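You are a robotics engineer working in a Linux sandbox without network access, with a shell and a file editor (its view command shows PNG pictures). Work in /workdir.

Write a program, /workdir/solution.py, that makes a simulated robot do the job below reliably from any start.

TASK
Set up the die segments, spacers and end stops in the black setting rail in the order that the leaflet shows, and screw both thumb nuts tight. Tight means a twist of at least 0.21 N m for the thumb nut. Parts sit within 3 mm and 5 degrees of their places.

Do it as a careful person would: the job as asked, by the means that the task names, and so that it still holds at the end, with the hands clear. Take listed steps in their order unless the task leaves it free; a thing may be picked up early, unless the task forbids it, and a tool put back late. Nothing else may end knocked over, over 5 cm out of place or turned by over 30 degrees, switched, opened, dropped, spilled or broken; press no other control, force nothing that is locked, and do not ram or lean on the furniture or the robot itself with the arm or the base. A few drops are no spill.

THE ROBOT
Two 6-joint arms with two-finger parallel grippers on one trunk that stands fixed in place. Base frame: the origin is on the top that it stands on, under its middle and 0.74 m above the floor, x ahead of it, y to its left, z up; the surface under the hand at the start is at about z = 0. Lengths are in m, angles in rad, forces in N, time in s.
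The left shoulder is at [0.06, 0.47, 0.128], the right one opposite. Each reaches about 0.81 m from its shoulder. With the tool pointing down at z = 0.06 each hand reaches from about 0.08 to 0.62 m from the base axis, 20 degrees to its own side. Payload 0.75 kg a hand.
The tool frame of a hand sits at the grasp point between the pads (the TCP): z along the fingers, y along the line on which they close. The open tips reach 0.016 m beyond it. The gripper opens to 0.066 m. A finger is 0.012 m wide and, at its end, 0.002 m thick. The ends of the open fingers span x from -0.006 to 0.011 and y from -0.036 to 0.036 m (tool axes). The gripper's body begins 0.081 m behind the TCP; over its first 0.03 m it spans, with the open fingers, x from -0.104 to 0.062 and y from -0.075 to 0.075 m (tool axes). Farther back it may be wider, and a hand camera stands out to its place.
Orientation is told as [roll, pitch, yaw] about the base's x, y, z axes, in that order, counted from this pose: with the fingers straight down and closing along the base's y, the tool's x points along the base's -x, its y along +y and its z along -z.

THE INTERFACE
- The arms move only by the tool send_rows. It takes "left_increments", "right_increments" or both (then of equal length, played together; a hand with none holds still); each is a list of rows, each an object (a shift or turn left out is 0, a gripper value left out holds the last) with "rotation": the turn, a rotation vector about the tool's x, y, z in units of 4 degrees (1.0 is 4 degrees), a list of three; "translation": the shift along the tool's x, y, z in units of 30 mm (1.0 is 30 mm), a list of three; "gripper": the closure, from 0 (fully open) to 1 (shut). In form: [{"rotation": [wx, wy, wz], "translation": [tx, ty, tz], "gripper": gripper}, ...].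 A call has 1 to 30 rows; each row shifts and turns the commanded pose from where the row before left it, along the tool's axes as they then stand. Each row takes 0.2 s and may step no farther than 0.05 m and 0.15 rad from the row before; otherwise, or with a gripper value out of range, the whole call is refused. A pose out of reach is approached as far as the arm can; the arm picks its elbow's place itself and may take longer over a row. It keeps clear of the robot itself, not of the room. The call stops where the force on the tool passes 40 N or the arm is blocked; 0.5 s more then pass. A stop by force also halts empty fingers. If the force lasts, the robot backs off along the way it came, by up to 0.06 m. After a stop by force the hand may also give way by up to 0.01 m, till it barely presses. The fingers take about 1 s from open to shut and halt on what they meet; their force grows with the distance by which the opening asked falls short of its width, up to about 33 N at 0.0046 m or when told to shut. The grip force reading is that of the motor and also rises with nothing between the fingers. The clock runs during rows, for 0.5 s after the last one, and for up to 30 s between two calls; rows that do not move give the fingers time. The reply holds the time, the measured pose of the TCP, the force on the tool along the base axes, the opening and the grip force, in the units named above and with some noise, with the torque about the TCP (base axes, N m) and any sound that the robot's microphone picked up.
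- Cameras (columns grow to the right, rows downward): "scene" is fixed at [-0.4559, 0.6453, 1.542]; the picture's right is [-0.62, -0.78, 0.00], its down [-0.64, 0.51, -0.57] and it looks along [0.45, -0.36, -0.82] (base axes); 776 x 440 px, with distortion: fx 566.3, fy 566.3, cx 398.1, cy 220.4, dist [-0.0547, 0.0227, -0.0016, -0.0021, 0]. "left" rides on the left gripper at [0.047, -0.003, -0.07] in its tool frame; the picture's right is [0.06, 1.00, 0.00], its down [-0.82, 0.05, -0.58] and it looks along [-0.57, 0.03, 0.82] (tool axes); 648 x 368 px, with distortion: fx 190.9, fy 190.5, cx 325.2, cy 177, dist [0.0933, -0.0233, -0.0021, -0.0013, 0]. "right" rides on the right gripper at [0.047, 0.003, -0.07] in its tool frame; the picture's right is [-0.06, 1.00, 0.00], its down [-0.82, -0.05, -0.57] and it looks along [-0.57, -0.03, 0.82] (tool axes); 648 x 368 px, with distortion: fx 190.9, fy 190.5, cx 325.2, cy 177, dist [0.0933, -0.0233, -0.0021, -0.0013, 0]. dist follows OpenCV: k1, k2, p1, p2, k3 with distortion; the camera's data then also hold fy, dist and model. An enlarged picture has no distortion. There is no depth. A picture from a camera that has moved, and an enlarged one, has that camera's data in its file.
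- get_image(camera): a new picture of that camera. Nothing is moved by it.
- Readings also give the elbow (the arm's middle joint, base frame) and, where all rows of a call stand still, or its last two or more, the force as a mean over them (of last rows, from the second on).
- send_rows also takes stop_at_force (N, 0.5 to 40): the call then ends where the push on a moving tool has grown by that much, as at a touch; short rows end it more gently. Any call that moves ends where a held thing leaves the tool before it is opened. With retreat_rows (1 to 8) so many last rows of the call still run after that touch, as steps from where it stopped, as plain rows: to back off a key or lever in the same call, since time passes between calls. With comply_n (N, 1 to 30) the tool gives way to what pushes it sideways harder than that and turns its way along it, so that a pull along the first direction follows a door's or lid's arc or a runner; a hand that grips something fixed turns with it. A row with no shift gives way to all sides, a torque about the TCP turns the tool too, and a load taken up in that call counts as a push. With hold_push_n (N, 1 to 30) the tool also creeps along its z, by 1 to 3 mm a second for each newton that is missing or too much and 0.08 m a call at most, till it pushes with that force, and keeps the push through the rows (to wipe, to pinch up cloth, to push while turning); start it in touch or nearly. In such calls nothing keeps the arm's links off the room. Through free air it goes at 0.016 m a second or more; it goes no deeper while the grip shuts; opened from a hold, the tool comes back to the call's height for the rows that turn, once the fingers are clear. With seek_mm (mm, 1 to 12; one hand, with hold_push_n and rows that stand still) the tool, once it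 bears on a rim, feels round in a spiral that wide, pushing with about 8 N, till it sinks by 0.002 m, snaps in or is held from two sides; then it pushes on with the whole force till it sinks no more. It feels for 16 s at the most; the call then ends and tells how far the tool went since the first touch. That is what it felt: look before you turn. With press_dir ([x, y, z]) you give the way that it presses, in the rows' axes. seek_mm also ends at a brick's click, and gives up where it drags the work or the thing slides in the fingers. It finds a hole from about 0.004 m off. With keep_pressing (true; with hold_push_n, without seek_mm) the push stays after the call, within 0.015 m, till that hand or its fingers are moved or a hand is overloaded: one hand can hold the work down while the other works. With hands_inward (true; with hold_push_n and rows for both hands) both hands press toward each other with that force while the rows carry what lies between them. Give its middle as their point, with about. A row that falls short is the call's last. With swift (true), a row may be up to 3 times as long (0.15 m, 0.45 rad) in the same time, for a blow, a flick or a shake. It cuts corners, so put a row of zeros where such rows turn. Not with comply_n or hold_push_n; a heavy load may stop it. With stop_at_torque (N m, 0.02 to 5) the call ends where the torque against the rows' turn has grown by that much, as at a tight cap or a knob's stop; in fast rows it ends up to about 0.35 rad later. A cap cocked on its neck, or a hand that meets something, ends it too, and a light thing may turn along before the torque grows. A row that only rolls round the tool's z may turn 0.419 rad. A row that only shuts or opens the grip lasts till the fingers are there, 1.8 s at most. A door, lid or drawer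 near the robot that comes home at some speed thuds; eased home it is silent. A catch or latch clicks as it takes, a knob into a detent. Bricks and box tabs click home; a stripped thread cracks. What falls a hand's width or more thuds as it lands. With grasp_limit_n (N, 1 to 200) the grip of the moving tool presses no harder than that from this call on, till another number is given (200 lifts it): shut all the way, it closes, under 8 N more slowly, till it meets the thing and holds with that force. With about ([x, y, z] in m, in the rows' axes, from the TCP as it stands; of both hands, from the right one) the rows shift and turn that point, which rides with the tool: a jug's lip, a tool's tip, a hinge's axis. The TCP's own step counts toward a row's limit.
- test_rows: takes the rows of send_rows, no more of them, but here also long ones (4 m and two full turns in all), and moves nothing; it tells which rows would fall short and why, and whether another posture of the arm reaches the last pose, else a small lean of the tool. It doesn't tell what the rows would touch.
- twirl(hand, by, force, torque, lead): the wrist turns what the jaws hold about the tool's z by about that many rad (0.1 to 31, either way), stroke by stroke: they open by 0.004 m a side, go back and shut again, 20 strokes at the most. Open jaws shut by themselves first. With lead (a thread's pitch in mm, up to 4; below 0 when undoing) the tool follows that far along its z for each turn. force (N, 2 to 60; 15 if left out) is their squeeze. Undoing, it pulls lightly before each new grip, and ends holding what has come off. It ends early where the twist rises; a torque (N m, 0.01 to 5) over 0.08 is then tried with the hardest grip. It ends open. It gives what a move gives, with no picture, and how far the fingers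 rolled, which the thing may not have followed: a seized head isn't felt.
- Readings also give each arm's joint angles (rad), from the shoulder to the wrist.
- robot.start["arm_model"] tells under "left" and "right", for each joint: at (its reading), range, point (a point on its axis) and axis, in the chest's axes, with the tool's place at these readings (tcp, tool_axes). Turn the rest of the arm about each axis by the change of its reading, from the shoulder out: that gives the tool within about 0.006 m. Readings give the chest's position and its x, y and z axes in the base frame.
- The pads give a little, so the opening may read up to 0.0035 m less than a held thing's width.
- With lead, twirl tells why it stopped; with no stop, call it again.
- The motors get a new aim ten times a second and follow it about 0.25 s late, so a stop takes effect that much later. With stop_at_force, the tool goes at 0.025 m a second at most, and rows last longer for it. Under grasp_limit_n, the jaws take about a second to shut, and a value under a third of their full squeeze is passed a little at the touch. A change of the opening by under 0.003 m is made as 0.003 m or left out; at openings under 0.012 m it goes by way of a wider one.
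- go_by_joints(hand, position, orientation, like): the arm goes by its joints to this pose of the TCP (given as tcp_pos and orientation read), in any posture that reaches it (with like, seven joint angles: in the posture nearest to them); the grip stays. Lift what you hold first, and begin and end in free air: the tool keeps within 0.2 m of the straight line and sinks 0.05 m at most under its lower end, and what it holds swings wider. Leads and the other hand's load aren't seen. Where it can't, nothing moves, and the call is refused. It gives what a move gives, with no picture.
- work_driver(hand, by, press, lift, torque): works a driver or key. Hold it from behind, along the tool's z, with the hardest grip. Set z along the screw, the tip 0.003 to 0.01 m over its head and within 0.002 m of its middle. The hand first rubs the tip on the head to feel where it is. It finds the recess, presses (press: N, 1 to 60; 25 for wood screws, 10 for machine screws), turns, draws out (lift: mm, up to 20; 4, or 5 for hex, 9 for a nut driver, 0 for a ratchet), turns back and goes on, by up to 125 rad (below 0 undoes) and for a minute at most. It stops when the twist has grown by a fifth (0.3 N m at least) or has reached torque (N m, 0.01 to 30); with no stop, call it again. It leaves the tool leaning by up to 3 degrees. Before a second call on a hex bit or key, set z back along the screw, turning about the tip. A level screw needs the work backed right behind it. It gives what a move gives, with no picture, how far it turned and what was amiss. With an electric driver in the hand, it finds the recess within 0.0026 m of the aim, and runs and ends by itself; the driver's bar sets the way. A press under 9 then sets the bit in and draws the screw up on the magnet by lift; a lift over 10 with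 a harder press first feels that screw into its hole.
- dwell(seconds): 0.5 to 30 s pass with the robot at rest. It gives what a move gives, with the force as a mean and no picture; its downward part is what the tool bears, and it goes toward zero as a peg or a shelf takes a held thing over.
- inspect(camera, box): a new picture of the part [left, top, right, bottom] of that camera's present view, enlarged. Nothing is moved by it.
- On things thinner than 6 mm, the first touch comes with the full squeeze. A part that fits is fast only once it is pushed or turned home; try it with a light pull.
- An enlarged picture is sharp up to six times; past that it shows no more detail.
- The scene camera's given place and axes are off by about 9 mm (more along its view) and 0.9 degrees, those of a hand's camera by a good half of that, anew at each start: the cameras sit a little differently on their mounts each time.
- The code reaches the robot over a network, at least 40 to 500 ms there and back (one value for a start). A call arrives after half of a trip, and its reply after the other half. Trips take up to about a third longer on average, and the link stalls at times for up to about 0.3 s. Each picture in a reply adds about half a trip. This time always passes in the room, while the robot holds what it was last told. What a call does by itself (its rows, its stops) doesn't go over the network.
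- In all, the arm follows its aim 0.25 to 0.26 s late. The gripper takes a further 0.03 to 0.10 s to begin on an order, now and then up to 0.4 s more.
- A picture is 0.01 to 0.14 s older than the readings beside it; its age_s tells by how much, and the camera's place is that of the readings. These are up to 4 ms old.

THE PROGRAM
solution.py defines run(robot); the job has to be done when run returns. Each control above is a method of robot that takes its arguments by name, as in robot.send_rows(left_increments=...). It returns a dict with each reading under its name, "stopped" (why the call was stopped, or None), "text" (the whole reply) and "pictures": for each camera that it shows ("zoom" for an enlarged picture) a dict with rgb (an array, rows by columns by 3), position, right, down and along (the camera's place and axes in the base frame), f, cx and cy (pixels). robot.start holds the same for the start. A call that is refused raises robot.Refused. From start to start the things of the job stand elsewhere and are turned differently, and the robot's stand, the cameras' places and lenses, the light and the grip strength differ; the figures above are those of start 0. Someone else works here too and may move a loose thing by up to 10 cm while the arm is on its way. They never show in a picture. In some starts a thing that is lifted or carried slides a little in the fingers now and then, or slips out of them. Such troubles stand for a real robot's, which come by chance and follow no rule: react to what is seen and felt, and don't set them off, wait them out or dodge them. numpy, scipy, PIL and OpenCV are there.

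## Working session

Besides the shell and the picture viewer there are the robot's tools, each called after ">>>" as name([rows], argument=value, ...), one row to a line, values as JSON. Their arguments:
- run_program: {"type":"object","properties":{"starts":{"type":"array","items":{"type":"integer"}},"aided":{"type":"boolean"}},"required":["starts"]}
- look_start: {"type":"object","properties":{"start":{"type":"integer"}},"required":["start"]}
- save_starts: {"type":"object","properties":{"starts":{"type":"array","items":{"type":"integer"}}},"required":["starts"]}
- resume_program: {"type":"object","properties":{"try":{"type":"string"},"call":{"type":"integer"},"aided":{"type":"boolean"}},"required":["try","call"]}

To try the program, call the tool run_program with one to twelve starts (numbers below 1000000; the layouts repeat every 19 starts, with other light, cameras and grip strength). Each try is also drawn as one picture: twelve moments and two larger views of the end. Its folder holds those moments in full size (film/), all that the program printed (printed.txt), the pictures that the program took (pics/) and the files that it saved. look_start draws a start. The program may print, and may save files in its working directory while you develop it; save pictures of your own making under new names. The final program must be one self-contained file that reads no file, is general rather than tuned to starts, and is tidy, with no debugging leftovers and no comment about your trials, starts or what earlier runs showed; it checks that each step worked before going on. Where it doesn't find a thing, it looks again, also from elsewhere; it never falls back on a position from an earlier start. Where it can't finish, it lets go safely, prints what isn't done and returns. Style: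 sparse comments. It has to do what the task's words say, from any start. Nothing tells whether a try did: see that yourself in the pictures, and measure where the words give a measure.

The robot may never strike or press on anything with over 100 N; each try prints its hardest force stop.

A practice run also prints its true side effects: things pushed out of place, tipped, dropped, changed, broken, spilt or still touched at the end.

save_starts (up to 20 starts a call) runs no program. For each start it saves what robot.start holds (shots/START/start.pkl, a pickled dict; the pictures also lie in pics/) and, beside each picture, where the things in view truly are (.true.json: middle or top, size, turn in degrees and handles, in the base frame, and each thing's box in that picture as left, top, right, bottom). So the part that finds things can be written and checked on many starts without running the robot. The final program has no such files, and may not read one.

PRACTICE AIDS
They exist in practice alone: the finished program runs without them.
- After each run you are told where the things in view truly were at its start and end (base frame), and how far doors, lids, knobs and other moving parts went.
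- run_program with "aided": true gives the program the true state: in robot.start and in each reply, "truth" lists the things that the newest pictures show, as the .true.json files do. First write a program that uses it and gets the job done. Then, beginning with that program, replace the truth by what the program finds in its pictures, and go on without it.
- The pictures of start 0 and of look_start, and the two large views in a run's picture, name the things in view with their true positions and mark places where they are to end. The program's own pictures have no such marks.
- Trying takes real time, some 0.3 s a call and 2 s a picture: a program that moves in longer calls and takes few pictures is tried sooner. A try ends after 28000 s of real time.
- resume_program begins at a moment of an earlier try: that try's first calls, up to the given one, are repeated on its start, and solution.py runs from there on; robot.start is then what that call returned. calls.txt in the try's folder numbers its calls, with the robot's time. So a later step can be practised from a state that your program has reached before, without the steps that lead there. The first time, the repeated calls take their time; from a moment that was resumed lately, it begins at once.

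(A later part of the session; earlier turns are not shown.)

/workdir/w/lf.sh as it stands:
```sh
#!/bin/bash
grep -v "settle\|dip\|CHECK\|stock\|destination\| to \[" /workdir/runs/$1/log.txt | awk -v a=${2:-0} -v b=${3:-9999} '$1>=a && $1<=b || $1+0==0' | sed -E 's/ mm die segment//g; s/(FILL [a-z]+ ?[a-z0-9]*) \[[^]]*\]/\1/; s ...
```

View /workdir/runs/037_start38/film.png

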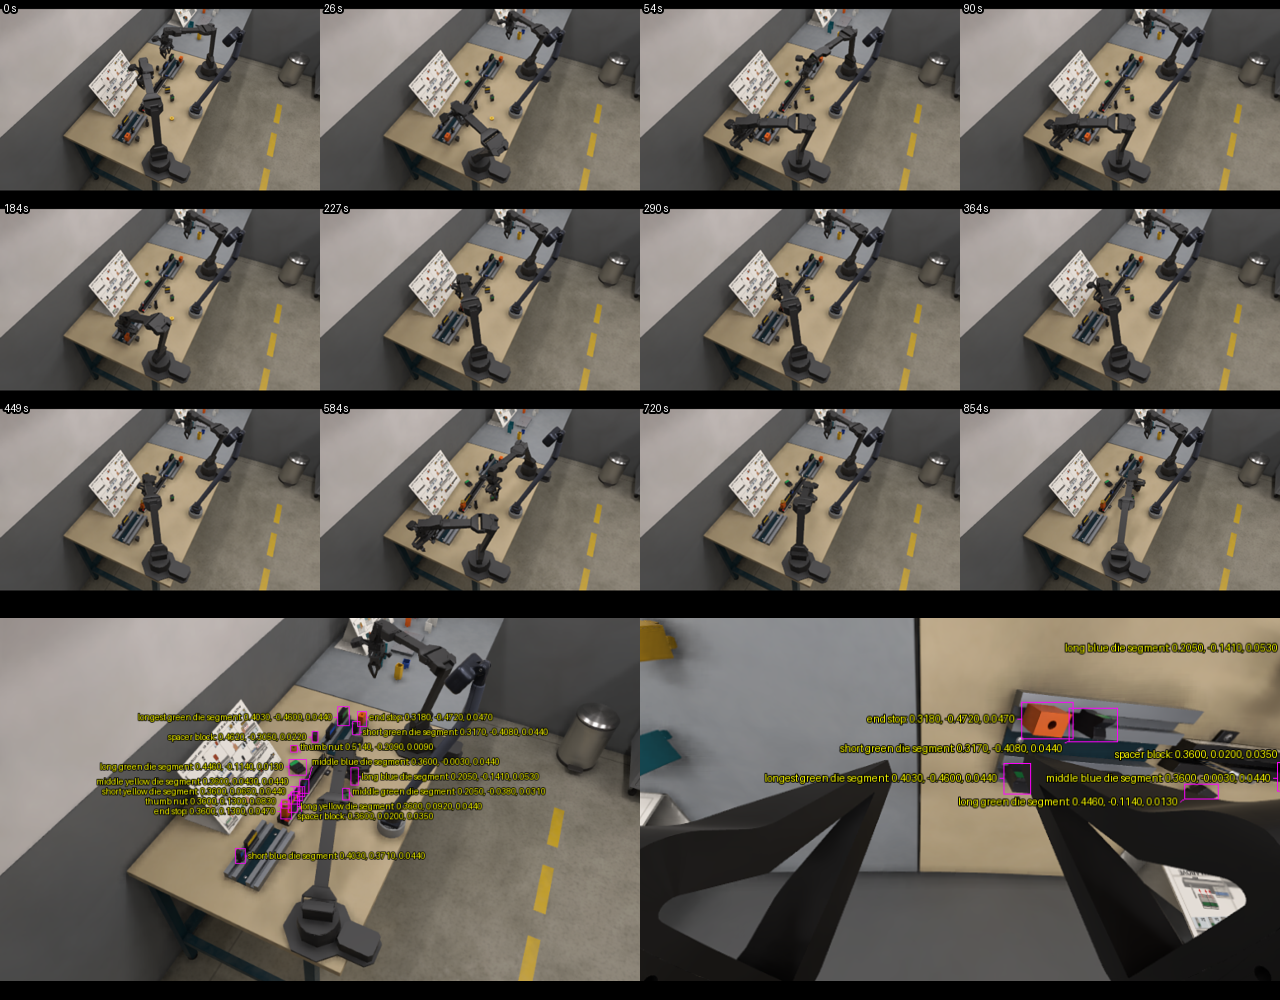

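```bash
cd /workdir && cat w/lf.sh; awk '$1>=362 && $1<=487' runs/037_start38/log.txt | cut -c1-210 | sed 's/ mm die segment//'
```

```text
#!/bin/bash
grep -v "settle\|dip\|CHECK\|stock\|destination\| to \[" /workdir/runs/$1/log.txt | awk -v a=${2:-0} -v b=${3:-9999} '$1>=a && $1<=b || $1+0==0' | sed -E 's/ mm die segment//g; s/(FILL [a-z]+ ?[a-z0-9]*) \[[^]]*\]/\1/; s/; the commanded pose.*//; s/ +/ /g' | cut -c1-${4:-140}
 362   601     settle [-1.2 -0.2 0.5] -0.67
 363   602     settle [-0.4 -0.4 0.6] -1.14
 366   605     refit blue 25 m n 192 sup 0.91 moved [0.1 -0.4 -0.6] [0.2 0.3 -0.] at [-27. -0.4 42.9]
 366   605   PLACED blue 25 [0.5 -0.4 -0.6]
 366   605 CHECKPOINT real 745 cpu 115
 366   605 FILL blue 40 [5. 0. 13.] from [-103.9 -75.1 30.9] up [0. 0. 1.]
 366   605   picking right cost 1.91 grip z [-0.2 0. -1.] y [0. 1. 0.]
 372   612     refit blue 40 m n 294 sup 0.93 moved [-0.4 0.3 -0.5] [0.3 -0.2 0.4] at [-104.3 -74.8 30.3]
 372   612     settle [0.2 -1.9 -6.8] [0. -0.6 0.5] [4.2 7.7 7.2 -3.7 -5.3 -5.3] [0.8 2.3 3.8]
 373   614     settle [-0.5 -0.3 2.5] [-0.2 0.5 0.] [-1.4 -6.6 5.1 6.4 -4.4 -2.5] [-4.1 -8.6 0.]
 374   615     settle [-0.6 -0.3 -0.9] [0.1 0.1 -0.] [0.8 0.2 2.9 0.1 -5.5 0.1] [1.2 2.1 3.1]
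 375   617   gripped 19.70 20.00
 376   620   STOP send_rows stopped in row 8 (right hand): the held thing left the tool; the commanded pose is now the measured one time: 619.8 | left_tcp_pos: [0.3072, 0.5911, 0.2295] | left_orientation: [-0.0
 376   620   SOUND heard: thud
 376   620 TROUBLE the right arm: stopped in row 8 (right hand): the held thing left the tool; the commanded pose is now the measured one
 376   620 CHECKPOINT real 755 cpu 115
 386   635     identify blue 40 m [-83.6 -152.7 19.8] up [1. -0.2 0.] sup 0.84 paint 0.62 merit 23178 rival 0.16 upright
 386   635   stock 18 missing [] strangers [(array([-254.6, 167.2, 54.8]), 50.18273258342905), (array([-178.7, 160.1, 32.8]), 55.66952249538276), (array([-182.4, -33.9, 53.2]), 34.0)]
 386   635 CHECKPOINT real 770 cpu 119
 386   635 FILL blue 40 [5. 0. 13.] from [-83.6 -152.7 19.8] up [1. -0.2 0.]
 386   635   picking right cost 7.90 grip z [1. -0. -0.] y [-0. -1. 0.]
 391   647     refit blue 40 m n 292 sup 0.81 moved [0.2 0.2 0.1] [-0. 0.2 -0.1] at [-83.3 -152.5 19.9]
 391   647     settle [2.6 -0.1 -7.9] [-0.1 -0.1 -0.2] [-1.7 -5.5 36.7 1.4 -29.8 1.5] [0.2 1.5 2.9]
 392   648     settle [-1.5 -0.1 4.2] [0.1 0.6 0.1] [0.5 -6.2 -3.1 1.2 -0.5 -1.6] [3.7 15.2 -0.2]
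 393   650     settle [-0.3 -0.7 -0.1] [0. 0. 0.1] [1.5 -0.1 0.4 -0.3 -1.1 -0.8] [1.4 1.9 3.4]
 394   652   gripped 24.00 20.00
 395   653 TROUBLE the fingers missed the blue 40
 395   653 CHECKPOINT real 785 cpu 122
 405   666     identify blue 40 m [-83.3 -152.3 20.1] up [1. -0.2 -0.] sup 0.73 paint 0.84 merit 20998 rival 0.18 upright
 405   666   stock 18 missing [] strangers [(array([-256.6, 162.4, 52.4]), 72.00813375546133), (array([-148.4, 122.8, 51.4]), 62.81048352130182), (array([-99.2, 60.9, 85.3]), 31.5), (array([-178.6, 156.2, 30.7]
 405   666 CHECKPOINT real 801 cpu 126
 405   666 FILL blue 40 [5. 0. 13.] from [-83.3 -152.3 20.1] up [1. -0.2 -0.]
 405   666   picking right cost 7.89 grip z [1. -0. -0.] y [-0. -1. 0.]
 410   679     refit blue 40 m n 299 sup 0.84 moved [0.3 -0.1 -0.] [-0. 0. 0.2] at [-83.1 -152.3 20.1]
 410   679     settle [1.7 -0. -4.9] [-0.2 0. 0.1] [-2.2 -3.7 23.3 3.6 -18.7 -4.2] [-0.6 2.3 3.]
 411   680     settle [0.4 0.4 -0.5] [-0. 0.2 -0.4] [-1.6 -4.1 9.2 1.7 -8.2 5.6] [2.7 12.7 1.1]
 412   682     settle [0.1 0.4 1.6] [-0.1 0.1 0.] [-1.4 -2.8 -0.4 1.8 2. -2.] [0.6 2.4 3.4]
 413   683     settle [0. 0.5 0.3] [-0.1 0.2 -0.1] [-1.6 -2.6 3.8 1.9 -4.3 -0.1] [3.1 13.7 -0.3]
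 414   684   gripped 24.10 20.00
 415   686 TROUBLE the fingers missed the blue 40
 415   686 CHECKPOINT real 817 cpu 129
 425   699     identify blue 40 m [-83.3 -152.6 20.] up [1. -0.2 0.] sup 0.77 paint 0.90 merit 24454 rival 0.23 upright
 425   699   stock 18 missing [] strangers [(array([-256.6, 163.3, 51.8]), 61.65368805188214), (array([-148.6, 121.1, 51.8]), 54.961519767747255), (array([-96.9, 59. , 87.1]), 31.5), (array([-181.2, 157.4, 30.1
 425   699 CHECKPOINT real 834 cpu 133
 425   699 FILL blue 40 [5. 0. 13.] from [-83.3 -152.6 20.] up [1. -0.2 0.]
 425   699   picking left cost 8.21 grip z [1. 0. 0.] y [0. 1. 0.]
 431   718     refit blue 40 m n 265 sup 0.81 moved [0.5 -0.2 -0.] [0.2 -0.4 0.2] at [-82.8 -152.9 20.]
 431   718     settle [-1. -0.8 -7.3] [0.1 -0.7 -0.8] [0.3 -1.8 29.5 -2.6 -39.3 15.2] [1.3 -1.5 3.2]
 432   720     settle [0.4 -0.4 0.8] [0.1 -0.1 0.1] [-1.4 -2.3 0.9 0.8 -1.6 -3.] [3.3 -8.4 -0.3]
 433   721     settle [0.5 -0.4 0.2] [-0. 0. -0.3] [-1.3 0.9 -2.2 -0. 1.7 3.8] [0.7 -2.1 2.4]
 434   723   gripped 23.80 20.00
 435   725 TROUBLE the fingers missed the blue 40
 435   725 CHECKPOINT real 854 cpu 136
 446   745     identify blue 40 m [-82.6 -152.8 19.9] up [1. -0.2 0.] sup 0.67 paint 0.52 merit 16497 rival 0.51 upright
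 446   745   stock 18 missing [] strangers []
 446   745 CHECKPOINT real 872 cpu 141
 446   745 FILL blue 40 [5. 0. 13.] from [-82.6 -152.8 19.9] up [1. -0.2 0.]
 446   745   picking left cost 8.21 grip z [1. 0. 0.] y [0. 1. 0.]
 451   760     refit blue 40 m n 268 sup 0.73 moved [-0.1 0.3 -0.1] [0.3 0.1 0.4] at [-82.7 -152.4 19.8]
 451   760     settle [0.3 -0.2 -6.4] [0.1 0.2 0.5] [-1.3 10.8 6. 2.2 -14.6 -10.5] [0.7 -1.4 4.1]
 452   761     settle [1. -0.5 0.2] [-0.4 0.1 -0.1] [1.2 4.3 -7.7 -7.2 6.7 5.4] [1. 0. 3.6]
 453   763     settle [-0.1 0.3 0.6] [0. -0. -0.1] [0.9 -1.5 0.1 -0.3 0.7 3.4] [0.7 -2.2 3.4]
 454   764   gripped 23.80 20.00
 455   766 TROUBLE the fingers missed the blue 40
 455   766 CHECKPOINT real 894 cpu 144
 466   786     identify blue 40 m [-82.7 -153.1 19.7] up [1. -0.2 0.] sup 0.63 paint 0.53 merit 15121 rival 0.59 upright
 466   786   stock 18 missing [] strangers []
 466   786 CHECKPOINT real 917 cpu 148
 466   786 FILL blue 40 [5. 0. 13.] from [-82.7 -153.1 19.7] up [1. -0.2 0.]
 466   786   picking left cost 8.85 grip z [0.9 0. -0.5] y [0. 1. 0.]
 471   801     refit blue 40 m n 189 sup 0.84 moved [-0.6 -0.3 -0.4] [0.1 -0.1 0.1] at [-83.3 -153.4 19.3]
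 471   801     settle [-1.7 -2.5 -9.8] [-0.1 -0.2 0.] [-2.8 -3. 37.5 -5.9 -36.2 -11.4] [1.3 -3.4 3.3]
 472   802     settle [0.2 -1. 1.7] [-0.1 0. -0.2] [-2. -2.2 -1.6 -0.4 4. 3.1] [3.6 -14.8 -1.4]
 473   804     settle [0.4 -1.3 -2.] [-0.2 0.2 -0.3] [-2.3 4.8 -1.5 -1.6 -0.6 3.9] [1. -2.9 3.2]
 474   805     settle [-0.9 -0.4 -1.5] [0. 0.3 -0.1] [-1. 1.8 3.6 1.5 -0.6 -0.8] [-1.8 12.3 0.4]
 475   806   gripped 19.70 20.00
 477   809     held blue 40 m n 173 sup 0.95 moved [0.4 -0.2 1.1] [0.1 1.5 0.2] at [-81.6 -153.3 125.3]
 477   809   destination inf 7.19
 477   809   to [252. -153.8 0.] [0. 0. 1.] False
 481   817     held blue 40 m n 179 sup 0.90 moved [-0.3 0.1 0.2] [0. -0.8 -0.2] at [253.7 -146.6 144.3]
 481   817     settle [-3. -6.1 -98.6] [1.5 0.3 -1.5] [-5.7 -15. 357.4 -258. -303.9 328.2] [6.5 -31.3 10.3]
 482   820     settle [-1.1 -9.2 -96.] [0.1 -0.5 -1.7] [-4.2 -12.9 353.1 -287.1 -308.9 331.] [8. -33.2 8.6]
 483   823     settle [3. -9.5 -90.8] [-0.8 -2.1 -1.5] [-1.9 -6.4 339.6 -310.8 -326. 334.4] [7.8 -32.6 8.2]
 484   826   STOP send_rows stopped in row 9 (left hand): the force on the tool passed its limit at 40 N (the readings are from after the stop); the commanded pose is now the measured one time: 825.9 | left_tcp
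 484   826 TROUBLE the left arm: stopped in row 9 (left hand): the force on the tool passed its limit at 40 N (the readings are from after the stop); the commanded pose is now the measured one
 484   826 CHECKPOINT real 956 cpu 151
 485   828   STOP send_rows stopped in row 6 (left hand): the force on the tool passed its limit at 40 N (the readings are from after the stop); the commanded pose is now the measured one time: 827.6 | left_tcp
 485   828 TROUBLE the left arm: stopped in row 6 (left hand): the force on the tool passed its limit at 40 N (the readings are from after the stop); the commanded pose is now the measured one
 485   828 CHECKPOINT real 957 cpu 151
 486   829   STOP send_rows stopped in row 5 (left hand): the force on the tool passed its limit at 40 N (the readings are from after the stop); the commanded pose is now the measured one time: 829.2 | left_tcp
 486   829 TROUBLE the left arm: stopped in row 5 (left hand): the force on the tool passed its limit at 40 N (the readings are from after the stop); the commanded pose is now the measured one
 486   829 CHECKPOINT real 959 cpu 151
 487   831   STOP send_rows stopped in row 5 (left hand): the force on the tool passed its limit at 40 N (the readings are from after the stop); the commanded pose is now the measured one time: 830.8 | left_tcp
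 487   831 TROUBLE the left arm: stopped in row 5 (left hand): the force on the tool passed its limit at 40 N (the readings are from after the stop); the commanded pose is now the measured one
 487   831 CHECKPOINT real 960 cpu 151
```

```bash
cd /workdir && awk '$1>=466' runs/037_start38/calls.log | cut -c1-260
```

```text
466 786.5 left inspect [-88.76, -57.22, 157.48] q [-0.8748, 0.5237, 1.1199, -0.3904, 1.6713, 2.6843] c [-0.8809, 0.5203, 1.1361, -0.3899, 1.6696, 2.7048] w 65.8 None F [0.9, -2.1, 0.7]
467 798.2 left send_rows [-70.95, -152.42, 130.11] q [-1.3368, 0.7483, 0.859, 0.261, 2.0255, 0.4913] c [-1.347, 0.7328, 0.8986, 0.2602, 2.0046, 0.4955] w 65.8 0.1 F [-1.8, 7.8, -1.7]
468 798.2 left get_image [-70.95, -152.42, 130.11] q [-1.3368, 0.7483, 0.859, 0.261, 2.0255, 0.4913] c [-1.347, 0.7328, 0.8986, 0.2602, 2.0046, 0.4955] w 65.8 None F [-1.8, 7.8, -1.7]
469 799.6 left send_rows [-70.95, -152.43, 130.01] q [-1.3368, 0.7483, 0.8593, 0.261, 2.0252, 0.4912] c [-1.347, 0.7328, 0.8986, 0.2602, 2.0046, 0.4955] w 43.9 0.1 F [-1.1, 2.8, 1.4]
470 801.2 left send_rows [-69.81, -153.0, 67.49] q [-1.3371, 0.7867, 0.9979, 0.2442, 1.8514, 0.4412] c [-1.3477, 0.7786, 1.0483, 0.2379, 1.8187, 0.4432] w 43.9 0.0 F [1.3, -3.4, 3.3]
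471 801.2 left inspect [-69.81, -153.0, 67.49] q [-1.3371, 0.7867, 0.9979, 0.2442, 1.8514, 0.4412] c [-1.3477, 0.7786, 1.0483, 0.2379, 1.8187, 0.4432] w 43.9 None F [1.3, -3.4, 3.3]
472 802.5 left send_rows [-71.69, -154.55, 56.08] q [-1.3379, 0.7859, 1.037, 0.2387, 1.8112, 0.4267] c [-1.3486, 0.7377, 1.0802, 0.2334, 1.7863, 0.4341] w 43.9 0.0 F [3.6, -14.8, -1.4]
473 804.1 left send_rows [-71.97, -154.37, 31.75] q [-1.3373, 0.8114, 1.0726, 0.2369, 1.7492, 0.411] c [-1.3482, 0.8084, 1.115, 0.2314, 1.7218, 0.4205] w 43.9 0.0 F [1.0, -2.9, 3.2]
474 805.0 left send_rows [-70.66, -155.25, 31.26] q [-1.3386, 0.8144, 1.0674, 0.2338, 1.7492, 0.4158] c [-1.3496, 0.8111, 1.0958, 0.2303, 1.7253, 0.4287] w 43.9 0.0 F [-1.8, 12.3, 0.4]
475 806.5 left send_rows [-70.15, -155.63, 31.27] q [-1.3385, 0.8153, 1.065, 0.2308, 1.7498, 0.42] c [-1.3496, 0.8111, 1.0958, 0.2303, 1.7253, 0.4287] w 19.7 27.1 F [-1.9, 14.1, 1.1]
476 808.8 left send_rows [-67.93, -155.22, 135.97] q [-1.3406, 0.7599, 0.8169, 0.2546, 2.0554, 0.4963] c [-1.349, 0.6943, 0.8569, 0.2532, 2.0393, 0.504] w 19.7 27.1 F [0.2, 0.5, -9.4]
477 808.8 left inspect [-67.93, -155.22, 135.97] q [-1.3406, 0.7599, 0.8169, 0.2546, 2.0554, 0.4963] c [-1.349, 0.6943, 0.8569, 0.2532, 2.0393, 0.504] w 19.7 None F [0.2, 0.5, -9.4]
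478 810.6 left send_rows [-66.28, -154.97, 147.57] q [-1.3402, 0.7619, 0.7711, 0.2563, 2.0884, 0.5054] c [-1.3493, 0.7305, 0.8253, 0.2548, 2.0602, 0.5089] w 19.7 27.3 F [-3.5, 13.2, -6.2]
479 814.9 left send_rows [236.5, -147.73, 147.27] q [-1.3144, 1.0994, 0.3315, -0.2887, 0.7613, 0.3767] c [-1.3305, 0.9363, 0.6841, -0.4159, 0.5139, 0.5125] w 19.7 27.1 F [7.4, -30.6, 9.1]
480 817.0 left send_rows [243.06, -146.77, 157.55] q [-1.3158, 1.0982, 0.3342, -0.3087, 0.6994, 0.3594] c [-1.3305, 1.0402, 0.7432, -0.6622, 0.3226, 0.7338] w 19.7 27.1 F [6.5, -31.3, 10.3]
481 817.0 left inspect [243.06, -146.77, 157.55] q [-1.3158, 1.0982, 0.3342, -0.3087, 0.6994, 0.3594] c [-1.3305, 1.0402, 0.7432, -0.6622, 0.3226, 0.7338] w 19.7 None F [6.5, -31.3, 10.3]
482 820.3 left send_rows [241.76, -144.77, 155.2] q [-1.3173, 1.0961, 0.3384, -0.2796, 0.7045, 0.3566] c [-1.3307, 1.0442, 0.7516, -0.6207, 0.3415, 0.7406] w 19.7 27.0 F [8.0, -33.2, 8.6]
483 823.4 left send_rows [238.89, -145.03, 150.28] q [-1.3196, 1.0896, 0.3519, -0.256, 0.7215, 0.3532] c [-1.3305, 1.0442, 0.7516, -0.6207, 0.3415, 0.7406] w 19.7 26.8 F [7.8, -32.6, 8.2]
484 825.9 left send_rows [240.84, -146.75, 15.08] q [-1.3167, 1.1999, 0.5671, -0.4455, 0.4535, 0.5688] c [-1.3302, 1.0442, 0.7516, -0.6207, 0.3415, 0.7406] w 26.5 0.0 F [-1.0, 2.2, 1.7]
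485 827.6 left send_rows [226.6, -150.74, 15.59] q [-1.3174, 1.1353, 0.6534, -0.3946, 0.5051, 0.5186] c [-1.3167, 0.8953, 0.6496, -0.3572, 0.5665, 0.4663] w 25.7 26.9 F [-4.9, 17.3, 0.0]
486 829.2 left send_rows [221.39, -151.41, 15.7] q [-1.3167, 1.1213, 0.6634, -0.3662, 0.5407, 0.4898] c [-1.3179, 0.8833, 0.644, -0.3263, 0.6196, 0.434] w 25.7 27.1 F [-4.0, 12.9, -0.8]
487 830.8 left send_rows [214.95, -152.39, 16.11] q [-1.3173, 1.1113, 0.6569, -0.3192, 0.6018, 0.4412] c [-1.3173, 0.8741, 0.6402, -0.3033, 0.6648, 0.4095] w 25.7 27.3 F [-6.3, 18.9, -1.7]
488 832.3 left send_rows [208.14, -153.15, 17.81] q [-1.3165, 1.0897, 0.6769, -0.2983, 0.6375, 0.4195] c [-1.3175, 0.8458, 0.6741, -0.2866, 0.6876, 0.3951] w 25.7 26.5 F [-5.9, 19.2, -1.7]
489 834.0 left send_rows [200.63, -154.79, 17.03] q [-1.3158, 1.0782, 0.681, -0.2779, 0.6911, 0.3932] c [-1.3167, 0.8304, 0.6821, -0.2681, 0.7295, 0.3752] w 25.7 26.9 F [-5.2, 18.5, -2.6]
490 835.7 left send_rows [194.09, -155.45, 17.54] q [-1.3148, 1.0753, 0.6645, -0.2538, 0.7552, 0.3629] c [-1.316, 0.8225, 0.6703, -0.2496, 0.7953, 0.3492] w 25.7 27.4 F [-1.4, 9.1, -0.1]
491 837.3 left send_rows [185.67, -156.76, 18.07] q [-1.3126, 1.0639, 0.6661, -0.2425, 0.8134, 0.3475] c [-1.3146, 0.7978, 0.7011, -0.2459, 0.8165, 0.3408] w 25.7 27.0 F [-5.7, 19.4, -2.5]
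492 838.9 left send_rows [177.13, -157.07, 20.38] q [-1.3094, 1.0536, 0.6606, -0.2296, 0.8768, 0.3297] c [-1.3124, 0.7903, 0.6905, -0.2352, 0.883, 0.3245] w 25.7 27.2 F [-5.1, 19.9, -3.4]
493 840.6 left send_rows [168.79, -158.83, 19.7] q [-1.3086, 1.0547, 0.6422, -0.2166, 0.947, 0.304] c [-1.3092, 0.7857, 0.6759, -0.2248, 0.9499, 0.3077] w 25.7 27.0 F [-5.0, 17.7, -4.2]
494 842.2 left send_rows [159.86, -158.53, 19.91] q [-1.3046, 1.051, 0.6334, -0.207, 1.008, 0.2889] c [-1.3085, 0.7897, 0.6444, -0.2125, 1.0302, 0.2811] w 25.7 27.5 F [-4.8, 19.0, -3.7]
495 843.9 left send_rows [151.13, -158.8, 20.72] q [-1.3005, 1.0481, 0.6233, -0.203, 1.0685, 0.2769] c [-1.304, 0.7578, 0.7117, -0.2161, 1.0444, 0.2818] w 25.7 27.4 F [-5.2, 17.9, -4.0]
496 845.5 left send_rows [143.4, -158.84, 29.54] q [-1.2967, 1.044, 0.5914, -0.1972, 1.1466, 0.2625] c [-1.2998, 0.7571, 0.6952, -0.2123, 1.1098, 0.2686] w 24.8 26.9 F [-4.7, 17.8, -3.8]
497 847.2 left send_rows [133.99, -160.77, 28.97] q [-1.2943, 1.0419, 0.5866, -0.1965, 1.2039, 0.2576] c [-1.2958, 0.759, 0.6769, -0.2105, 1.1607, 0.2616] w 24.8 27.1 F [-5.0, 14.7, -5.2]
498 848.9 left send_rows [128.03, -159.68, 37.48] q [-1.2895, 1.0509, 0.5339, -0.1931, 1.2822, 0.2421] c [-1.2934, 0.7581, 0.6634, -0.2096, 1.2255, 0.2543] w 24.8 27.0 F [-4.0, 16.1, -4.9]
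499 850.6 left send_rows [119.24, -158.99, 34.18] q [-1.2841, 1.0556, 0.528, -0.1917, 1.3293, 0.2378] c [-1.2879, 0.7332, 0.7057, -0.214, 1.2252, 0.2617] w 24.8 26.3 F [-4.4, 15.2, -6.0]
500 852.3 left send_rows [110.65, -158.73, 41.28] q [-1.2786, 1.0488, 0.5128, -0.1931, 1.3899, 0.2339] c [-1.2824, 0.7361, 0.6869, -0.2111, 1.2865, 0.2537] w 24.8 26.9 F [-4.6, 15.5, -4.6]
501 854.0 left send_rows [101.44, -158.11, 39.6] q [-1.2709, 1.0595, 0.4927, -0.1989, 1.4493, 0.2322] c [-1.2769, 0.7311, 0.6866, -0.2131, 1.3309, 0.2536] w 23.8 27.5 F [-4.6, 14.8, -3.7]
```

```bash
cd /workdir && cat w/src/e_arm.py w/src/i_bench.py
```

```text
# ---------------------------------------------------------------- the arms

UPPER_ARM, FOREARM, HAND = np.array([59.55, 0, 300]), 300.0, 199.7
DOWN = np.diag([-1.0, 1, -1])
JOINT_LOW = np.array([-2.0, -1.5, 0.52, -1.5, 0.3, -2.85])
JOINT_HIGH = np.array([2.0, 1.18, 2.9, 1.5, 2.12, 2.85])
FULL_OPENING = 66.0
UPPER_LINK = Shape("upper arm").box((-30, 30), (-45, 45), (0, 300)).box((-30, 90), (-45, 45), (260, 335))
LOWER_LINK = Shape("forearm").box((-30, 30), (-40, 40), (0, 320))
PALM = Shape("palm").box((-40, 40), (-78, 78), (-125, -60)).box((-108, 35), (-35, 35), (-220, -100))
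HAND_BOUNDS = Shape("hand").box((-110, 68), (-78, 78), (-220, -78)).box((0, 68), (-28, 28), (-80, -56))


def chain(q):
    """Frames of the upper arm, forearm and flange, from the shoulder."""
    upper = pose(R=rot(q[0] * EZ) @ rot(q[1] * EY))
    lower = upper @ pose(UPPER_ARM, rot(q[2] * EY))
    wrist = lower @ pose(FOREARM * EZ, rot(q[3] * EZ) @ rot(q[4] * EY) @ rot(q[5] * EZ))
    return upper, lower, wrist @ pose(HAND * EZ)


def unchain(T):
    """Joint angles for flange poses; out of reach, the elbow comes out straight."""
    wrist = T[..., :3, 3] - HAND * T[..., :3, 2]
    upper, span = norm(UPPER_ARM), norm(wrist)
    heading, lean = np.arctan2(wrist[..., 1], wrist[..., 0]), np.arccos(wrist[..., 2] / span)
    back, ahead = np.arccos(np.clip([(upper ** 2 + span ** 2 - FOREARM ** 2) / (2 * upper * span),
                                     (FOREARM ** 2 + span ** 2 - upper ** 2) / (2 * FOREARM * span)], -1, 1))
    shoulder = lean - back - np.arctan2(UPPER_ARM[0], UPPER_ARM[2])
    M = Rotation.from_euler("ZY", np.stack([heading, lean + ahead], -1)).inv().as_matrix() @ T[..., :3, :3]
    return np.stack([heading, shoulder, lean + ahead - shoulder, np.arctan2(M[..., 1, 2], M[..., 0, 2]),
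                     np.arccos(np.clip(M[..., 2, 2], -1, 1)), np.arctan2(M[..., 2, 1], -M[..., 2, 0])], -1)


def arc(start, goal, pace=40.0, detour=(0, 0, 0)):
    """Joint angles on a way round the arm's base that does not wind up the wrist."""
    ends = []
    for q in (start, goal):
        T = pose(R=rot(-q[0] * EZ)) @ chain(q)[2]
        ends.append(np.r_[T[:3, 3], T[:3, 2], q[0], q[5]])

    def between(share):
        state = ends[0] + share * (ends[1] - ends[0])
        z = unit(state[3:6])
        x = unit(np.cross(EY, z))
        place = state[:3] + np.multiply(detour, 1 - (2 * share - 1) ** 4)
        q = unchain(pose(R=rot(state[6] * EZ)) @ pose(place, np.c_[x, np.cross(z, x), z]))
        return np.r_[q[:4], min(q[4], JOINT_HIGH[4]), state[7]]

    knots = [chain(between(share))[2] for share in np.linspace(0, 1, 21)]
    steps = np.array([apart(b, a) for a, b in zip(knots, knots[1:])])
    rows = np.r_[0, np.maximum(norm(steps[:, :3]) / pace, norm(steps[:, 3:]) / 0.125).cumsum() + 1e-6]
    speeds = np.r_[0.4, np.ones(int(rows[-1])), 0.5, 0.15]
    shares = np.interp(speeds.cumsum() / speeds.sum(), rows / rows[-1], np.linspace(0, 1, 21))
    return [between(share) for share in shares]


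def row(start, step):
    shift, spin = step.reshape(2, 3) @ start[:3, :3]
    return {"translation": (shift / 30).tolist(), "rotation": (spin / (4 * DEG)).tolist()}


class Calibration:
    """Where an arm truly is: base pose, joint offsets, wrist sag, camera mount and fingers."""

    SLACK = np.r_[[40] * 3, 0.007, 0.007, 0.1, 0.01, 0.007, 0.007, 0.05, 0.05, 0.02,
                  [6] * 3, [0.01] * 3, 0.002, 0.002, [0.5] * 3]

    def __init__(self, base, mount):
        self.base0, self.mount0 = base, mount
        self.camera_in_tool = mount
        self.sightings = []
        self._adopt(np.zeros(len(self.SLACK)))

    def _adopt(self, x):
        self.x = x
        self.base = nudge(self.base0, x[:6], self.base0[:3, 3])
        self.mount = nudge(self.mount0, x[12:18], self.mount0[:3, 3])

    def rebase(self, base):
        self.base0 = base
        self._adopt(self.x)

    def _bend(self, q):
        slope = q[1] + q[2]
        roll = np.sin(slope) * np.sin(q[3]) * np.sin(q[4])
        pitch = np.sin(slope) * np.cos(q[3]) * np.cos(q[4]) + np.cos(slope) * np.sin(q[4])
        return self.x[6:12] + (0, 0, 0, self.x[18] * roll, self.x[19] * pitch, 0)

    def _stretch(self, upper, lower):
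        return pose(self.x[20] * upper[:3, 2] + self.x[21] * lower[:3, 2] + self.x[22] * upper[:3, 1])

    def flange(self, q):
        upper, lower, flange = chain(q + self._bend(q))
        return self.base @ self._stretch(upper, lower) @ flange

    def camera(self, q):
        return self.flange(q) @ self.mount

    def tool(self, q):
        return self.camera(q) @ inv(self.camera_in_tool)

    def joints(self, tool):
        flange = inv(self.base) @ tool @ self.camera_in_tool @ inv(self.mount)
        q = unchain(inv(self._stretch(*chain(unchain(flange))[:2])) @ flange)
        return q - self._bend(q - self.x[6:12])

    def add(self, view, fit):
        floor = np.diag([0.25 ** 2] * 3 + [0.001 ** 2] * 3)
        covariance = np.linalg.inv(fit.information + 1e-6 * np.eye(6)) + floor
        self.sightings.append((view.q, inv(fit.T) @ view.T, np.linalg.cholesky(np.linalg.inv(covariance)).T))

    def solve(self):
        qs, seen, weights = map(np.array, zip(*self.sightings))

        def misses(scaled):
            self._adopt(scaled * self.SLACK)
            cameras = np.array([self.camera(q) for q in qs])
            turns = rotvec(cameras[:, :3, :3] @ seen[:, :3, :3].transpose(0, 2, 1))
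            errors = (weights @ np.c_[cameras[:, :3, 3] - seen[:, :3, 3], turns][..., None])[..., 0]
            return np.r_[(errors / (1 + (errors ** 2).sum(1, keepdims=True) / 25) ** 0.25).ravel(), scaled]

        best = least_squares(misses, self.x / self.SLACK, method="lm", ftol=1e-4).x
        return norm(misses(best)[:-len(best)].reshape(-1, 6))


class Friction:
    """Learns by how much each joint's command has to lead it, either way."""

    def __init__(self):
        self.trim = np.zeros((6, 2))
        self.doubt = np.tile(np.diag([0.004 ** 2, 0.003 ** 2]), (6, 1, 1))

    def lead(self, q, way):
        load = max(5.1 * np.sin(q[1] + 0.2) + 3.5 * np.sin(q[1] + q[2]), 0)
        middle = np.array([0, 0.002 - 0.0018 * load, 0, 0, 0, 0]) + self.trim[:, 0]
        half = np.array([0.0025, 0.006 + 0.0018 * load, 0.01, 0.004, 0.004, 0.003]) + self.trim[:, 1]
        return middle + way * np.maximum(half, 0.001)

    def forget(self, middle, half=0.0):
        self.doubt = self.doubt + np.diag([middle ** 2, half ** 2])

    def learn(self, way, shortfall):
        for j in np.flatnonzero(np.abs(way) > 0.9):
            terms = np.array([1, way[j]])
            gain = self.doubt[j] @ terms / (terms @ self.doubt[j] @ terms + 0.0025 ** 2)
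            self.trim[j] = np.clip(self.trim[j] + gain * shortfall[j], (-0.035, -0.012), (0.035, 0.015))
            self.doubt[j] -= np.outer(gain, terms @ self.doubt[j])


class Arm:
    def __init__(self, robot, side):
        self.robot, self.side = robot, side
        self.sign = 1 if side == "left" else -1
        start = robot.start
        self.shoulder = pose(1000 * np.add(start["chest position"], start["arm_model"][side]["point"][1]))
        self.other = self.park = self.held = None
        self.friction = Friction()
        self.note(start)
        self.command = self.read
        view = View(start["pictures"][side])
        self.lens = start["pictures"][side]
        self.table = view.warm_colour(lattice(spread(100, 450, 10), spread(-500, 500, 10), [0]))
        self.cal = Calibration(self.shoulder, inv(self.read) @ view.read)

    def note(self, reply):
        side = self.side
        if side + "_tcp_pos" in reply:
            self.read = pose(1000 * np.array(reply[side + "_tcp_pos"]), turn(*reply[side + "_orientation"]) @ DOWN)
            self.q = unchain(inv(self.shoulder) @ self.read)
            self.opening = 1000 * reply[side + "_gripper_width"]
            self.force = np.array(reply[side + "_wrist_force"])  #D
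            self.twist = -self.read[:3, 2] @ reply[side + "_moment"]

    def call(self, control, **arguments):
        try:
            reply = getattr(self.robot, control)(**arguments)
        except self.robot.Refused as refusal:
            self.command = self.read
            raise Failed(f"{control} was refused: {refusal}") from None
        self.note(reply)
        self.other.note(reply)
        log_call(self, control, arguments, reply)  #D
        return reply

    @property
    def tool(self):
        return self.cal.tool(self.q)

    @property
    def base(self):
        return self.cal.base[:3, 3]

    def at_base(self, shape):
        return Body(shape, pose(self.base * (1, 1, 0)))

    def strain(self, tools):
        """How awkward the tool poses are for the arm; infinite where it would be at a limit."""
        cal = self.cal
        q = unchain(inv(cal.base) @ tools @ cal.camera_in_tool @ inv(cal.mount)) - cal.x[6:12]
        cost = 2.5 * np.maximum(1 - q[..., 2], 0) + 2 * np.maximum(0.6 - q[..., 4], 0) + 0.4 * np.abs(q[..., 3])
        return np.where(((q > JOINT_LOW) & (q < JOINT_HIGH)).all(-1), cost + 0.02 * q[..., 5] ** 2, np.inf)

    def eased(self, tool):
        """The tool pose, leaning outward as far as the arm needs to reach it."""
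        axis = unit(np.cross(tool[:3, 3] - self.base, EZ))
        while (q := self.cal.joints(tool))[2] < 0.65 or q[4] > 2.1 and tool[2, 2] < -0.5:
            tool = nudge(tool, np.r_[np.cross(axis, EZ), 0.02 * axis * (tool[2, 2] < -0.5)], tool[:3, 3])
        return tool

    def bodies(self):
        upper, lower, _ = chain(self.q)
        return [Body(UPPER_LINK, self.cal.base @ upper), Body(LOWER_LINK, self.cal.base @ lower),
                Body(PALM, self.tool), Body(make_fingers(round(self.opening)), self.tool, 3)]

    def send(self, rows, **options):
        """Plays rows; tells whether the torque stopped them. After a stop they count from the measured pose."""
        for i in range(0, len(rows), 30):
            reply = self.call("send_rows", **{self.side + "_increments": rows[i:i + 30]}, **options)
            stopped = reply["stopped"] or ("out of reach" if "out of reach" in reply["text"] else None)
            if stopped:
                self.command = self.read
                self.friction.trim[:, 0] = 0
                self.friction.forget(0.006)
                if "stop_at_torque" in options and "torque" in stopped:
                    return True
                raise Failed(f"the {self.side} arm: {stopped}")
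        return False

    def play(self, commands, rest=0, opening=None, **options):
        """Sends the arm through these joint angles."""
        rows = []
        for q in commands:
            goal = self.shoulder @ chain(q)[2]
            step = apart(goal, self.command)
            count = int(max(norm(step[:3]) / 48, norm(step[3:]) / 0.145)) + 1
            for _ in range(count):
                rows.append(row(self.command, step / count))
                self.command = nudge(self.command, step / count, self.command[:3, 3])
            self.command = goal
        if opening is not None:
            rows = rows or [{}]
            rows[0]["gripper"] = float(np.clip(1 - opening / FULL_OPENING, 0, 1))
        self.send(rows + [{"translation": [0, 0, 0]}] * rest, **options)

    def allows(self, tools, opening):
        """Whether the robot would let the hand through these poses, and a little nearer to its base."""
        inward = (self.base - np.array(tools)[:, :3, 3]) * (1, 1, 0)
        if norm(inward).min() > 190:
            return True
        if abs(self.opening - opening) > 3:
            self.open(opening)
        goals = [self.cal.joints(pose(5 * unit(way)) @ tool) for way, tool in zip(inward, tools)]
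        path = [self.command] + [self.shoulder @ chain(q)[2] for q in arc(self.q, goals[0])[::4] + goals]
        rows = [row(start, apart(end, start)) for start, end in zip(path, path[1:])]
        return "would fall short" not in self.call("test_rows", **{self.side + "_increments": rows})["text"]

    def open(self, opening=FULL_OPENING):
        self.play([], opening=opening)

    def shut(self, force=200):
        self.play([], 1, opening=0, grasp_limit_n=force)

    def roll(self, angle, pace=0.4, **options):
        count = int(abs(angle) / pace) + 1
        self.command = self.command @ pose(R=turn(z=angle))
        return self.send([{"rotation": [0, 0, float(angle / count / (4 * DEG))]}] * count, **options)

    def follow(self, path, rest=0, free=True, **options):
        """Moves along joint goals, leading each joint by its friction."""
        commands, last = [], self.q
        for q in path:
            way = np.clip((q - last) / 0.0015, -1, 1)
            commands.append(q + self.friction.lead(q, way))
            last = q
        travelled = min(np.abs(last - self.q).max(), 1)
        self.friction.forget(0.0007 + 0.003 * travelled, 0.0005 + 0.002 * travelled)
        self.play(commands, rest, **options)
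        if free:
            self.friction.learn(way, last - self.q)

    def swing(self, goal, detour=(0, 0, 0)):
        if self.held:
            self.follow(arc(self.q, goal, 28, detour), 1)
        else:
            self.follow(arc(self.q, goal, 40, detour), 1, opening=FULL_OPENING)

    def glide(self, *tools, pace=12.0, free=True, **options):
        """Moves the tool in straight lines."""
        path = []
        for start, end in zip((self.tool, *tools), tools):
            step = apart(end, start)
            count = int(max(norm(step[:3]) / pace, norm(step[3:]) / 0.08)) + 1
            path += [self.cal.joints(nudge(start, step * (i + 1) / count, start[:3, 3])) for i in range(count)]
        self.follow(path, int(len(path) > 1), free, **options)

    def wipe(self, way):
        """Sinks until the fingertips press lightly, and slides them along the way."""
        self.glide(*[self.tool] * 5, pose(way) @ self.tool, pace=3, free=False,
                   hold_push_n=4, press_dir=(-self.command[2, :3]).tolist())
        self.command = self.read

    def settle(self, tool, point, across, height, tries=8, free=True):
        """Corrects until a point that rides with the tool is where the pose puts it; gives the miss."""
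        for attempt in range(tries + 1):
            now = self.tool
            miss = at(tool, point) - at(now, point)
            log('    settle', miss, rotvec(tool @ inv(now)) / DEG, (self.cal.joints(tool) - self.q) * 1000, self.force)  #D
            near = max(norm(miss[:2]) / across, abs(miss[2]) / height) < 1 + 0.1 * attempt
            if attempt == tries or near and norm(rotvec(tool @ inv(now))) < 1.2 * DEG:
                return miss
            self.glide(tool, free=free)

    def photo(self, target=None, radius=50.0):
        """A picture of the hand's camera, enlarged round the target if there is one."""
        if target is None:
            view = View(self.call("get_image", camera=self.side)["pictures"][self.side])
            self.table = view.table_colour(self.table)
        else:
            lens = self.lens
            local = at(inv(self.cal.camera(self.q)), target + radius * sphere(30))
            flat = np.clip(local[:, :2] / np.maximum(local[:, 2:], 10), (-1.5, -1), (1.5, 1))
            flat *= 1 + np.polyval([lens["dist"][1], lens["dist"][0], 0], (flat ** 2).sum(1))[:, None]
            uv, size = flat * lens["f"] + (lens["cx"], lens["cy"]), np.array(lens["rgb"].shape[1::-1])
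            low = np.clip(uv.min(0), 0, size - 40)
            box = [int(v) for v in (*low, *np.clip(uv.max(0), low + 40, size))]
            view = View(self.call("inspect", camera=self.side, box=box)["pictures"]["zoom"])
        view.q = unchain(inv(self.shoulder) @ view.read @ inv(self.cal.mount0))
        view.table = self.table
        self.register(view)
        log_view(self, view)  #D
        return view

    def register(self, view):
        view.T = self.cal.camera(view.q)
        view.screens = [Body(make_fingers(round(self.opening)), self.cal.tool(view.q), 1.0),
                        Body(UPPER_LINK, self.cal.base @ chain(view.q)[0]), *self.other.bodies()]

    def find_fingers(self, views):
        """Measures where the camera sits relative to the open fingers."""
        fingers = make_fingers(FULL_OPENING)
        for view in views:
            view.T, view.screens = self.cal.mount0, []
        shifts = np.array([pose(p) for p in lattice(*[spread(-16, 16, 1.6)] * 2, spread(-15, 15, 3))])
        guesses = best_poses(Body(fingers, pose(4 * EX)), shifts, views, 3.0, 3)
        fit = max((Fit(fingers, T, views, (), [10] * 3 + [0.01] * 3, (3, 1.5, 0.7, 0.4)) for T in guesses),
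                  key=lambda fit: fit.support)
        self.cal.camera_in_tool = inv(fit.T) @ self.cal.mount0
        return fit.support




# ---------------------------------------------------------------- keeping track of the table

def above(arm, tool):
    """A pose over the given one in which the hand and its load clear everything on the table."""
    points = hand_cloud(FULL_OPENING)
    if arm.held:
        points = np.r_[points, at(arm.held.T, arm.held.shape.cloud)]
    for _ in range(2):
        tool = arm.eased(pose(max(CARRY_HEIGHT - at(tool, points)[:, 2].min(), 0) * EZ) @ tool)
    return tool


class Bench:
    """What stands where, and the arms' ways round it."""

    def __init__(self, robot, wanted):
        self.arms = left, right = Arm(robot, "left"), Arm(robot, "right")
        left.other, right.other = right, left
        self.wanted, self.fixed, self.parts, self.strangers = wanted, [], [], []

    def explore(self):
        """Calibrates both arms and finds out what is on the table."""
        left, right = self.arms
        right.swing(station(right, 340, *PARK))
        seen = {arm: calibrate(arm) for arm in self.arms}
        for arm, views in seen.items():
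            for view in views:
                arm.register(view)
        views = seen[left] + seen[right]
        post = Body(POST, pose((left.cal.base @ inv(left.shoulder))[:3, 3] * (1, 1, 0)))
        self.fixed = [RAIL, *RACKS, find_leaflet(views), post, left.at_base(PEDESTAL), right.at_base(PEDESTAL)]
        self.search(views)

    def known(self, but=None):
        return [body for body in self.fixed + self.parts if body is not but]

    def obstacles(self, but=None):
        strangers = [Body(STRANGER, pose(middle * (1, 1, 0))) for middle, mass in self.strangers
                     if mass > 200 and not (but and but.distance(middle[None]) < 8)]
        return self.known(but) + strangers + [arm.at_base(KEEP_OUT) for arm in self.arms]

    def missing(self):
        return list(self.wanted - Counter(part.shape for part in self.parts))

    def nearest_arm(self, part):
        return min(self.arms, key=lambda arm: norm(arm.base - part.middle))

    def rise(self, arm):
        tool = arm.tool
        top = above(arm, tool)
        height = top[2, 3] - tool[2, 3]
        if height > 8:
            arm.glide(backed_off(tool, min(height, 30)), top, pace=20)

    def park(self, arm):
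        if np.abs(arm.q - arm.park).max() > 0.1:
            self.travel(arm, arm.cal.tool(arm.park), alone=False)

    def travel(self, arm, tool, alone=True):
        if alone:
            self.park(arm.other)
        self.rise(arm)
        goal, obstacles = arm.cal.joints(tool), self.obstacles() + arm.other.bodies()
        points = hand_cloud(FULL_OPENING)
        if arm.held:
            points = np.r_[points, at(arm.held.T, arm.held.shape.cloud)]

        def worth(detour):
            path = arc(arm.q, goal, 30, detour)
            gaps = clearances(placed(np.array([arm.cal.tool(q) for q in path]), points), obstacles).min(1)
            return -(np.maximum(18 - gaps, 0) ** 2).sum() - 0.1 * norm(detour) - 1e4 * (min(q[2] for q in path) < 0.4)

        detours = ((0, 0, 0), (-50, 0, 20), (-110, 0, 50), (-170, 0, 110), (70, 0, 30))
        arm.swing(goal, max(detours, key=worth))

    def viewpoints(self, arm, point):
        """Costs, tool poses and directions from which the arm can look at a point."""
        camera = arm.cal.camera_in_tool[:3, 3]
        ray = unit((8, 0, 16) - camera)
        tools, directions = [], []
        for heading, slope, yaw in lattice(np.arange(0, 360, 30), [48, 68], np.arange(0, 360, 30)) * DEG:
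            direction, R = turn(y=-slope, z=heading)[:, 0], turn(z=yaw) @ DOWN
            R = rot(unit(np.cross(direction, R @ ray)) * np.arccos(-direction @ R @ ray)) @ R
            tools.append(pose(point + 235 * direction - R @ camera, R))
            directions.append(direction)
        tools = np.array(tools)
        points = placed(tools, hand_cloud(FULL_OPENING))
        safe = (clearances(points, self.obstacles() + arm.other.bodies()) > 22).all(1) & (points[..., 2] > 105).all(1)
        cost = np.where(safe, arm.strain(tools) + np.arccos(np.clip(-tools[:, 2, 2], -1, 1)), np.inf)
        for body in self.fixed[3:]:
            cost[body.hides(point + 10 * EZ, point + 235 * np.array(directions))] += 3
        return cost, tools, np.array(directions)

    def look_round(self, point, count=3):
        """Wide and enlarged views of a point from several sides."""
        options = {arm: self.viewpoints(arm, point) for arm in self.arms}
        arm = max(self.arms, key=lambda arm: (options[arm][0] < 2.5).sum())
        cost, tools, directions = options[arm]
        views = []
        while len(views) < 2 * count and np.isfinite(cost.min()):
            best = (cost + 0.2 * norm(rotvec(tools @ inv(arm.tool)))).argmin()
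            self.travel(arm, tools[best])
            views += [arm.photo(), arm.photo(point, 55)]
            likeness = directions @ directions[best]
            cost = np.where(likeness > np.cos(22 * DEG), np.inf, cost + 4 * np.maximum(likeness - 0.6, 0))
        return views

    def survey(self):
        views = []
        for arm in self.arms:
            self.park(arm.other)
            self.park(arm)
            for place in SURVEY[::-1]:
                self.travel(arm, arm.cal.tool(station(arm, (arm.shoulder @ inv(arm.cal.base))[0, 3], *place)))
                views.append(arm.photo())
        return views

    def vanished(self, views):
        """Forgets the parts in whose place the views show bare table, and gives them."""
        tables = [(view, paints(view.rgb, view.table)["table"]) for view in views if view.valid is not None]
        gone = []
        for part in self.parts:
            core = part.middle + 0.5 * (at(part.T, part.shape.cloud[::4]) - part.middle)
            shares = [look_up(table, view.project(core[view.sees(core)])).sum() / len(core)
                      for view, table in tables if norm(part.middle - view.eye) < 450]
            if max(shares, default=0) > 0.6:
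                gone.append(part)
                log('  vanished', part.shape.name, part.middle, shares)  #D
        self.parts = [part for part in self.parts if part not in gone]
        return gone

    def admit(self, part):
        alike = [other for other in self.parts if other.shape is part.shape]
        if len(alike) >= max(self.wanted[part.shape], 1):
            self.parts.remove(min(alike, key=lambda other: norm(other.middle - part.middle)))
        self.parts.append(part)

    def take_stock(self, views):
        """Identifies what the views show beyond the known things; notes the rest as strangers."""
        self.vanished(views)
        wide = [view for view in views if view.valid is not None]
        for least in (150, 30):
            cells, weights = find_lumps(wide, self.known(), self.arms[0].base[1] - 40)
            self.strangers = []
            while len(cells) and (lump := densest(cells, weights))[1] > least:
                part = identify(lump[0], views, self.known(), PARTS, RESTING) if self.missing() or lump[1] > 150 else None
                left = norm(cells[:, :2] - lump[0][:2]) > (8 if part else 25)
                if part:
                    self.admit(part)
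                    left &= part.distance(cells) > 12
                else:
                    self.strangers.append(lump)
                cells, weights = cells[left], weights[left]
        log('  stock', len(self.parts), 'missing', [shape.name for shape in self.missing()], 'strangers', self.strangers)  #D

    def search(self, views):
        """Takes stock, and looks more closely at strangers while a part is missing."""
        examined = []
        self.take_stock(views)
        while self.missing() and len(examined) < 5:
            fresh = [middle for middle, _ in self.strangers if all(norm(middle - old) > 15 for old in examined)]
            if not fresh:
                break
            examined.append(fresh[0])
            views = views + self.look_round(fresh[0])
            self.take_stock(views)
            for middle, _ in self.strangers:
                if self.missing() and norm(middle - fresh[0]) < 45:
                    part = identify(middle, views, self.known(), self.missing(), LEANING)
                    if part:
                        self.admit(part)
                        self.take_stock(views)
                        break
```

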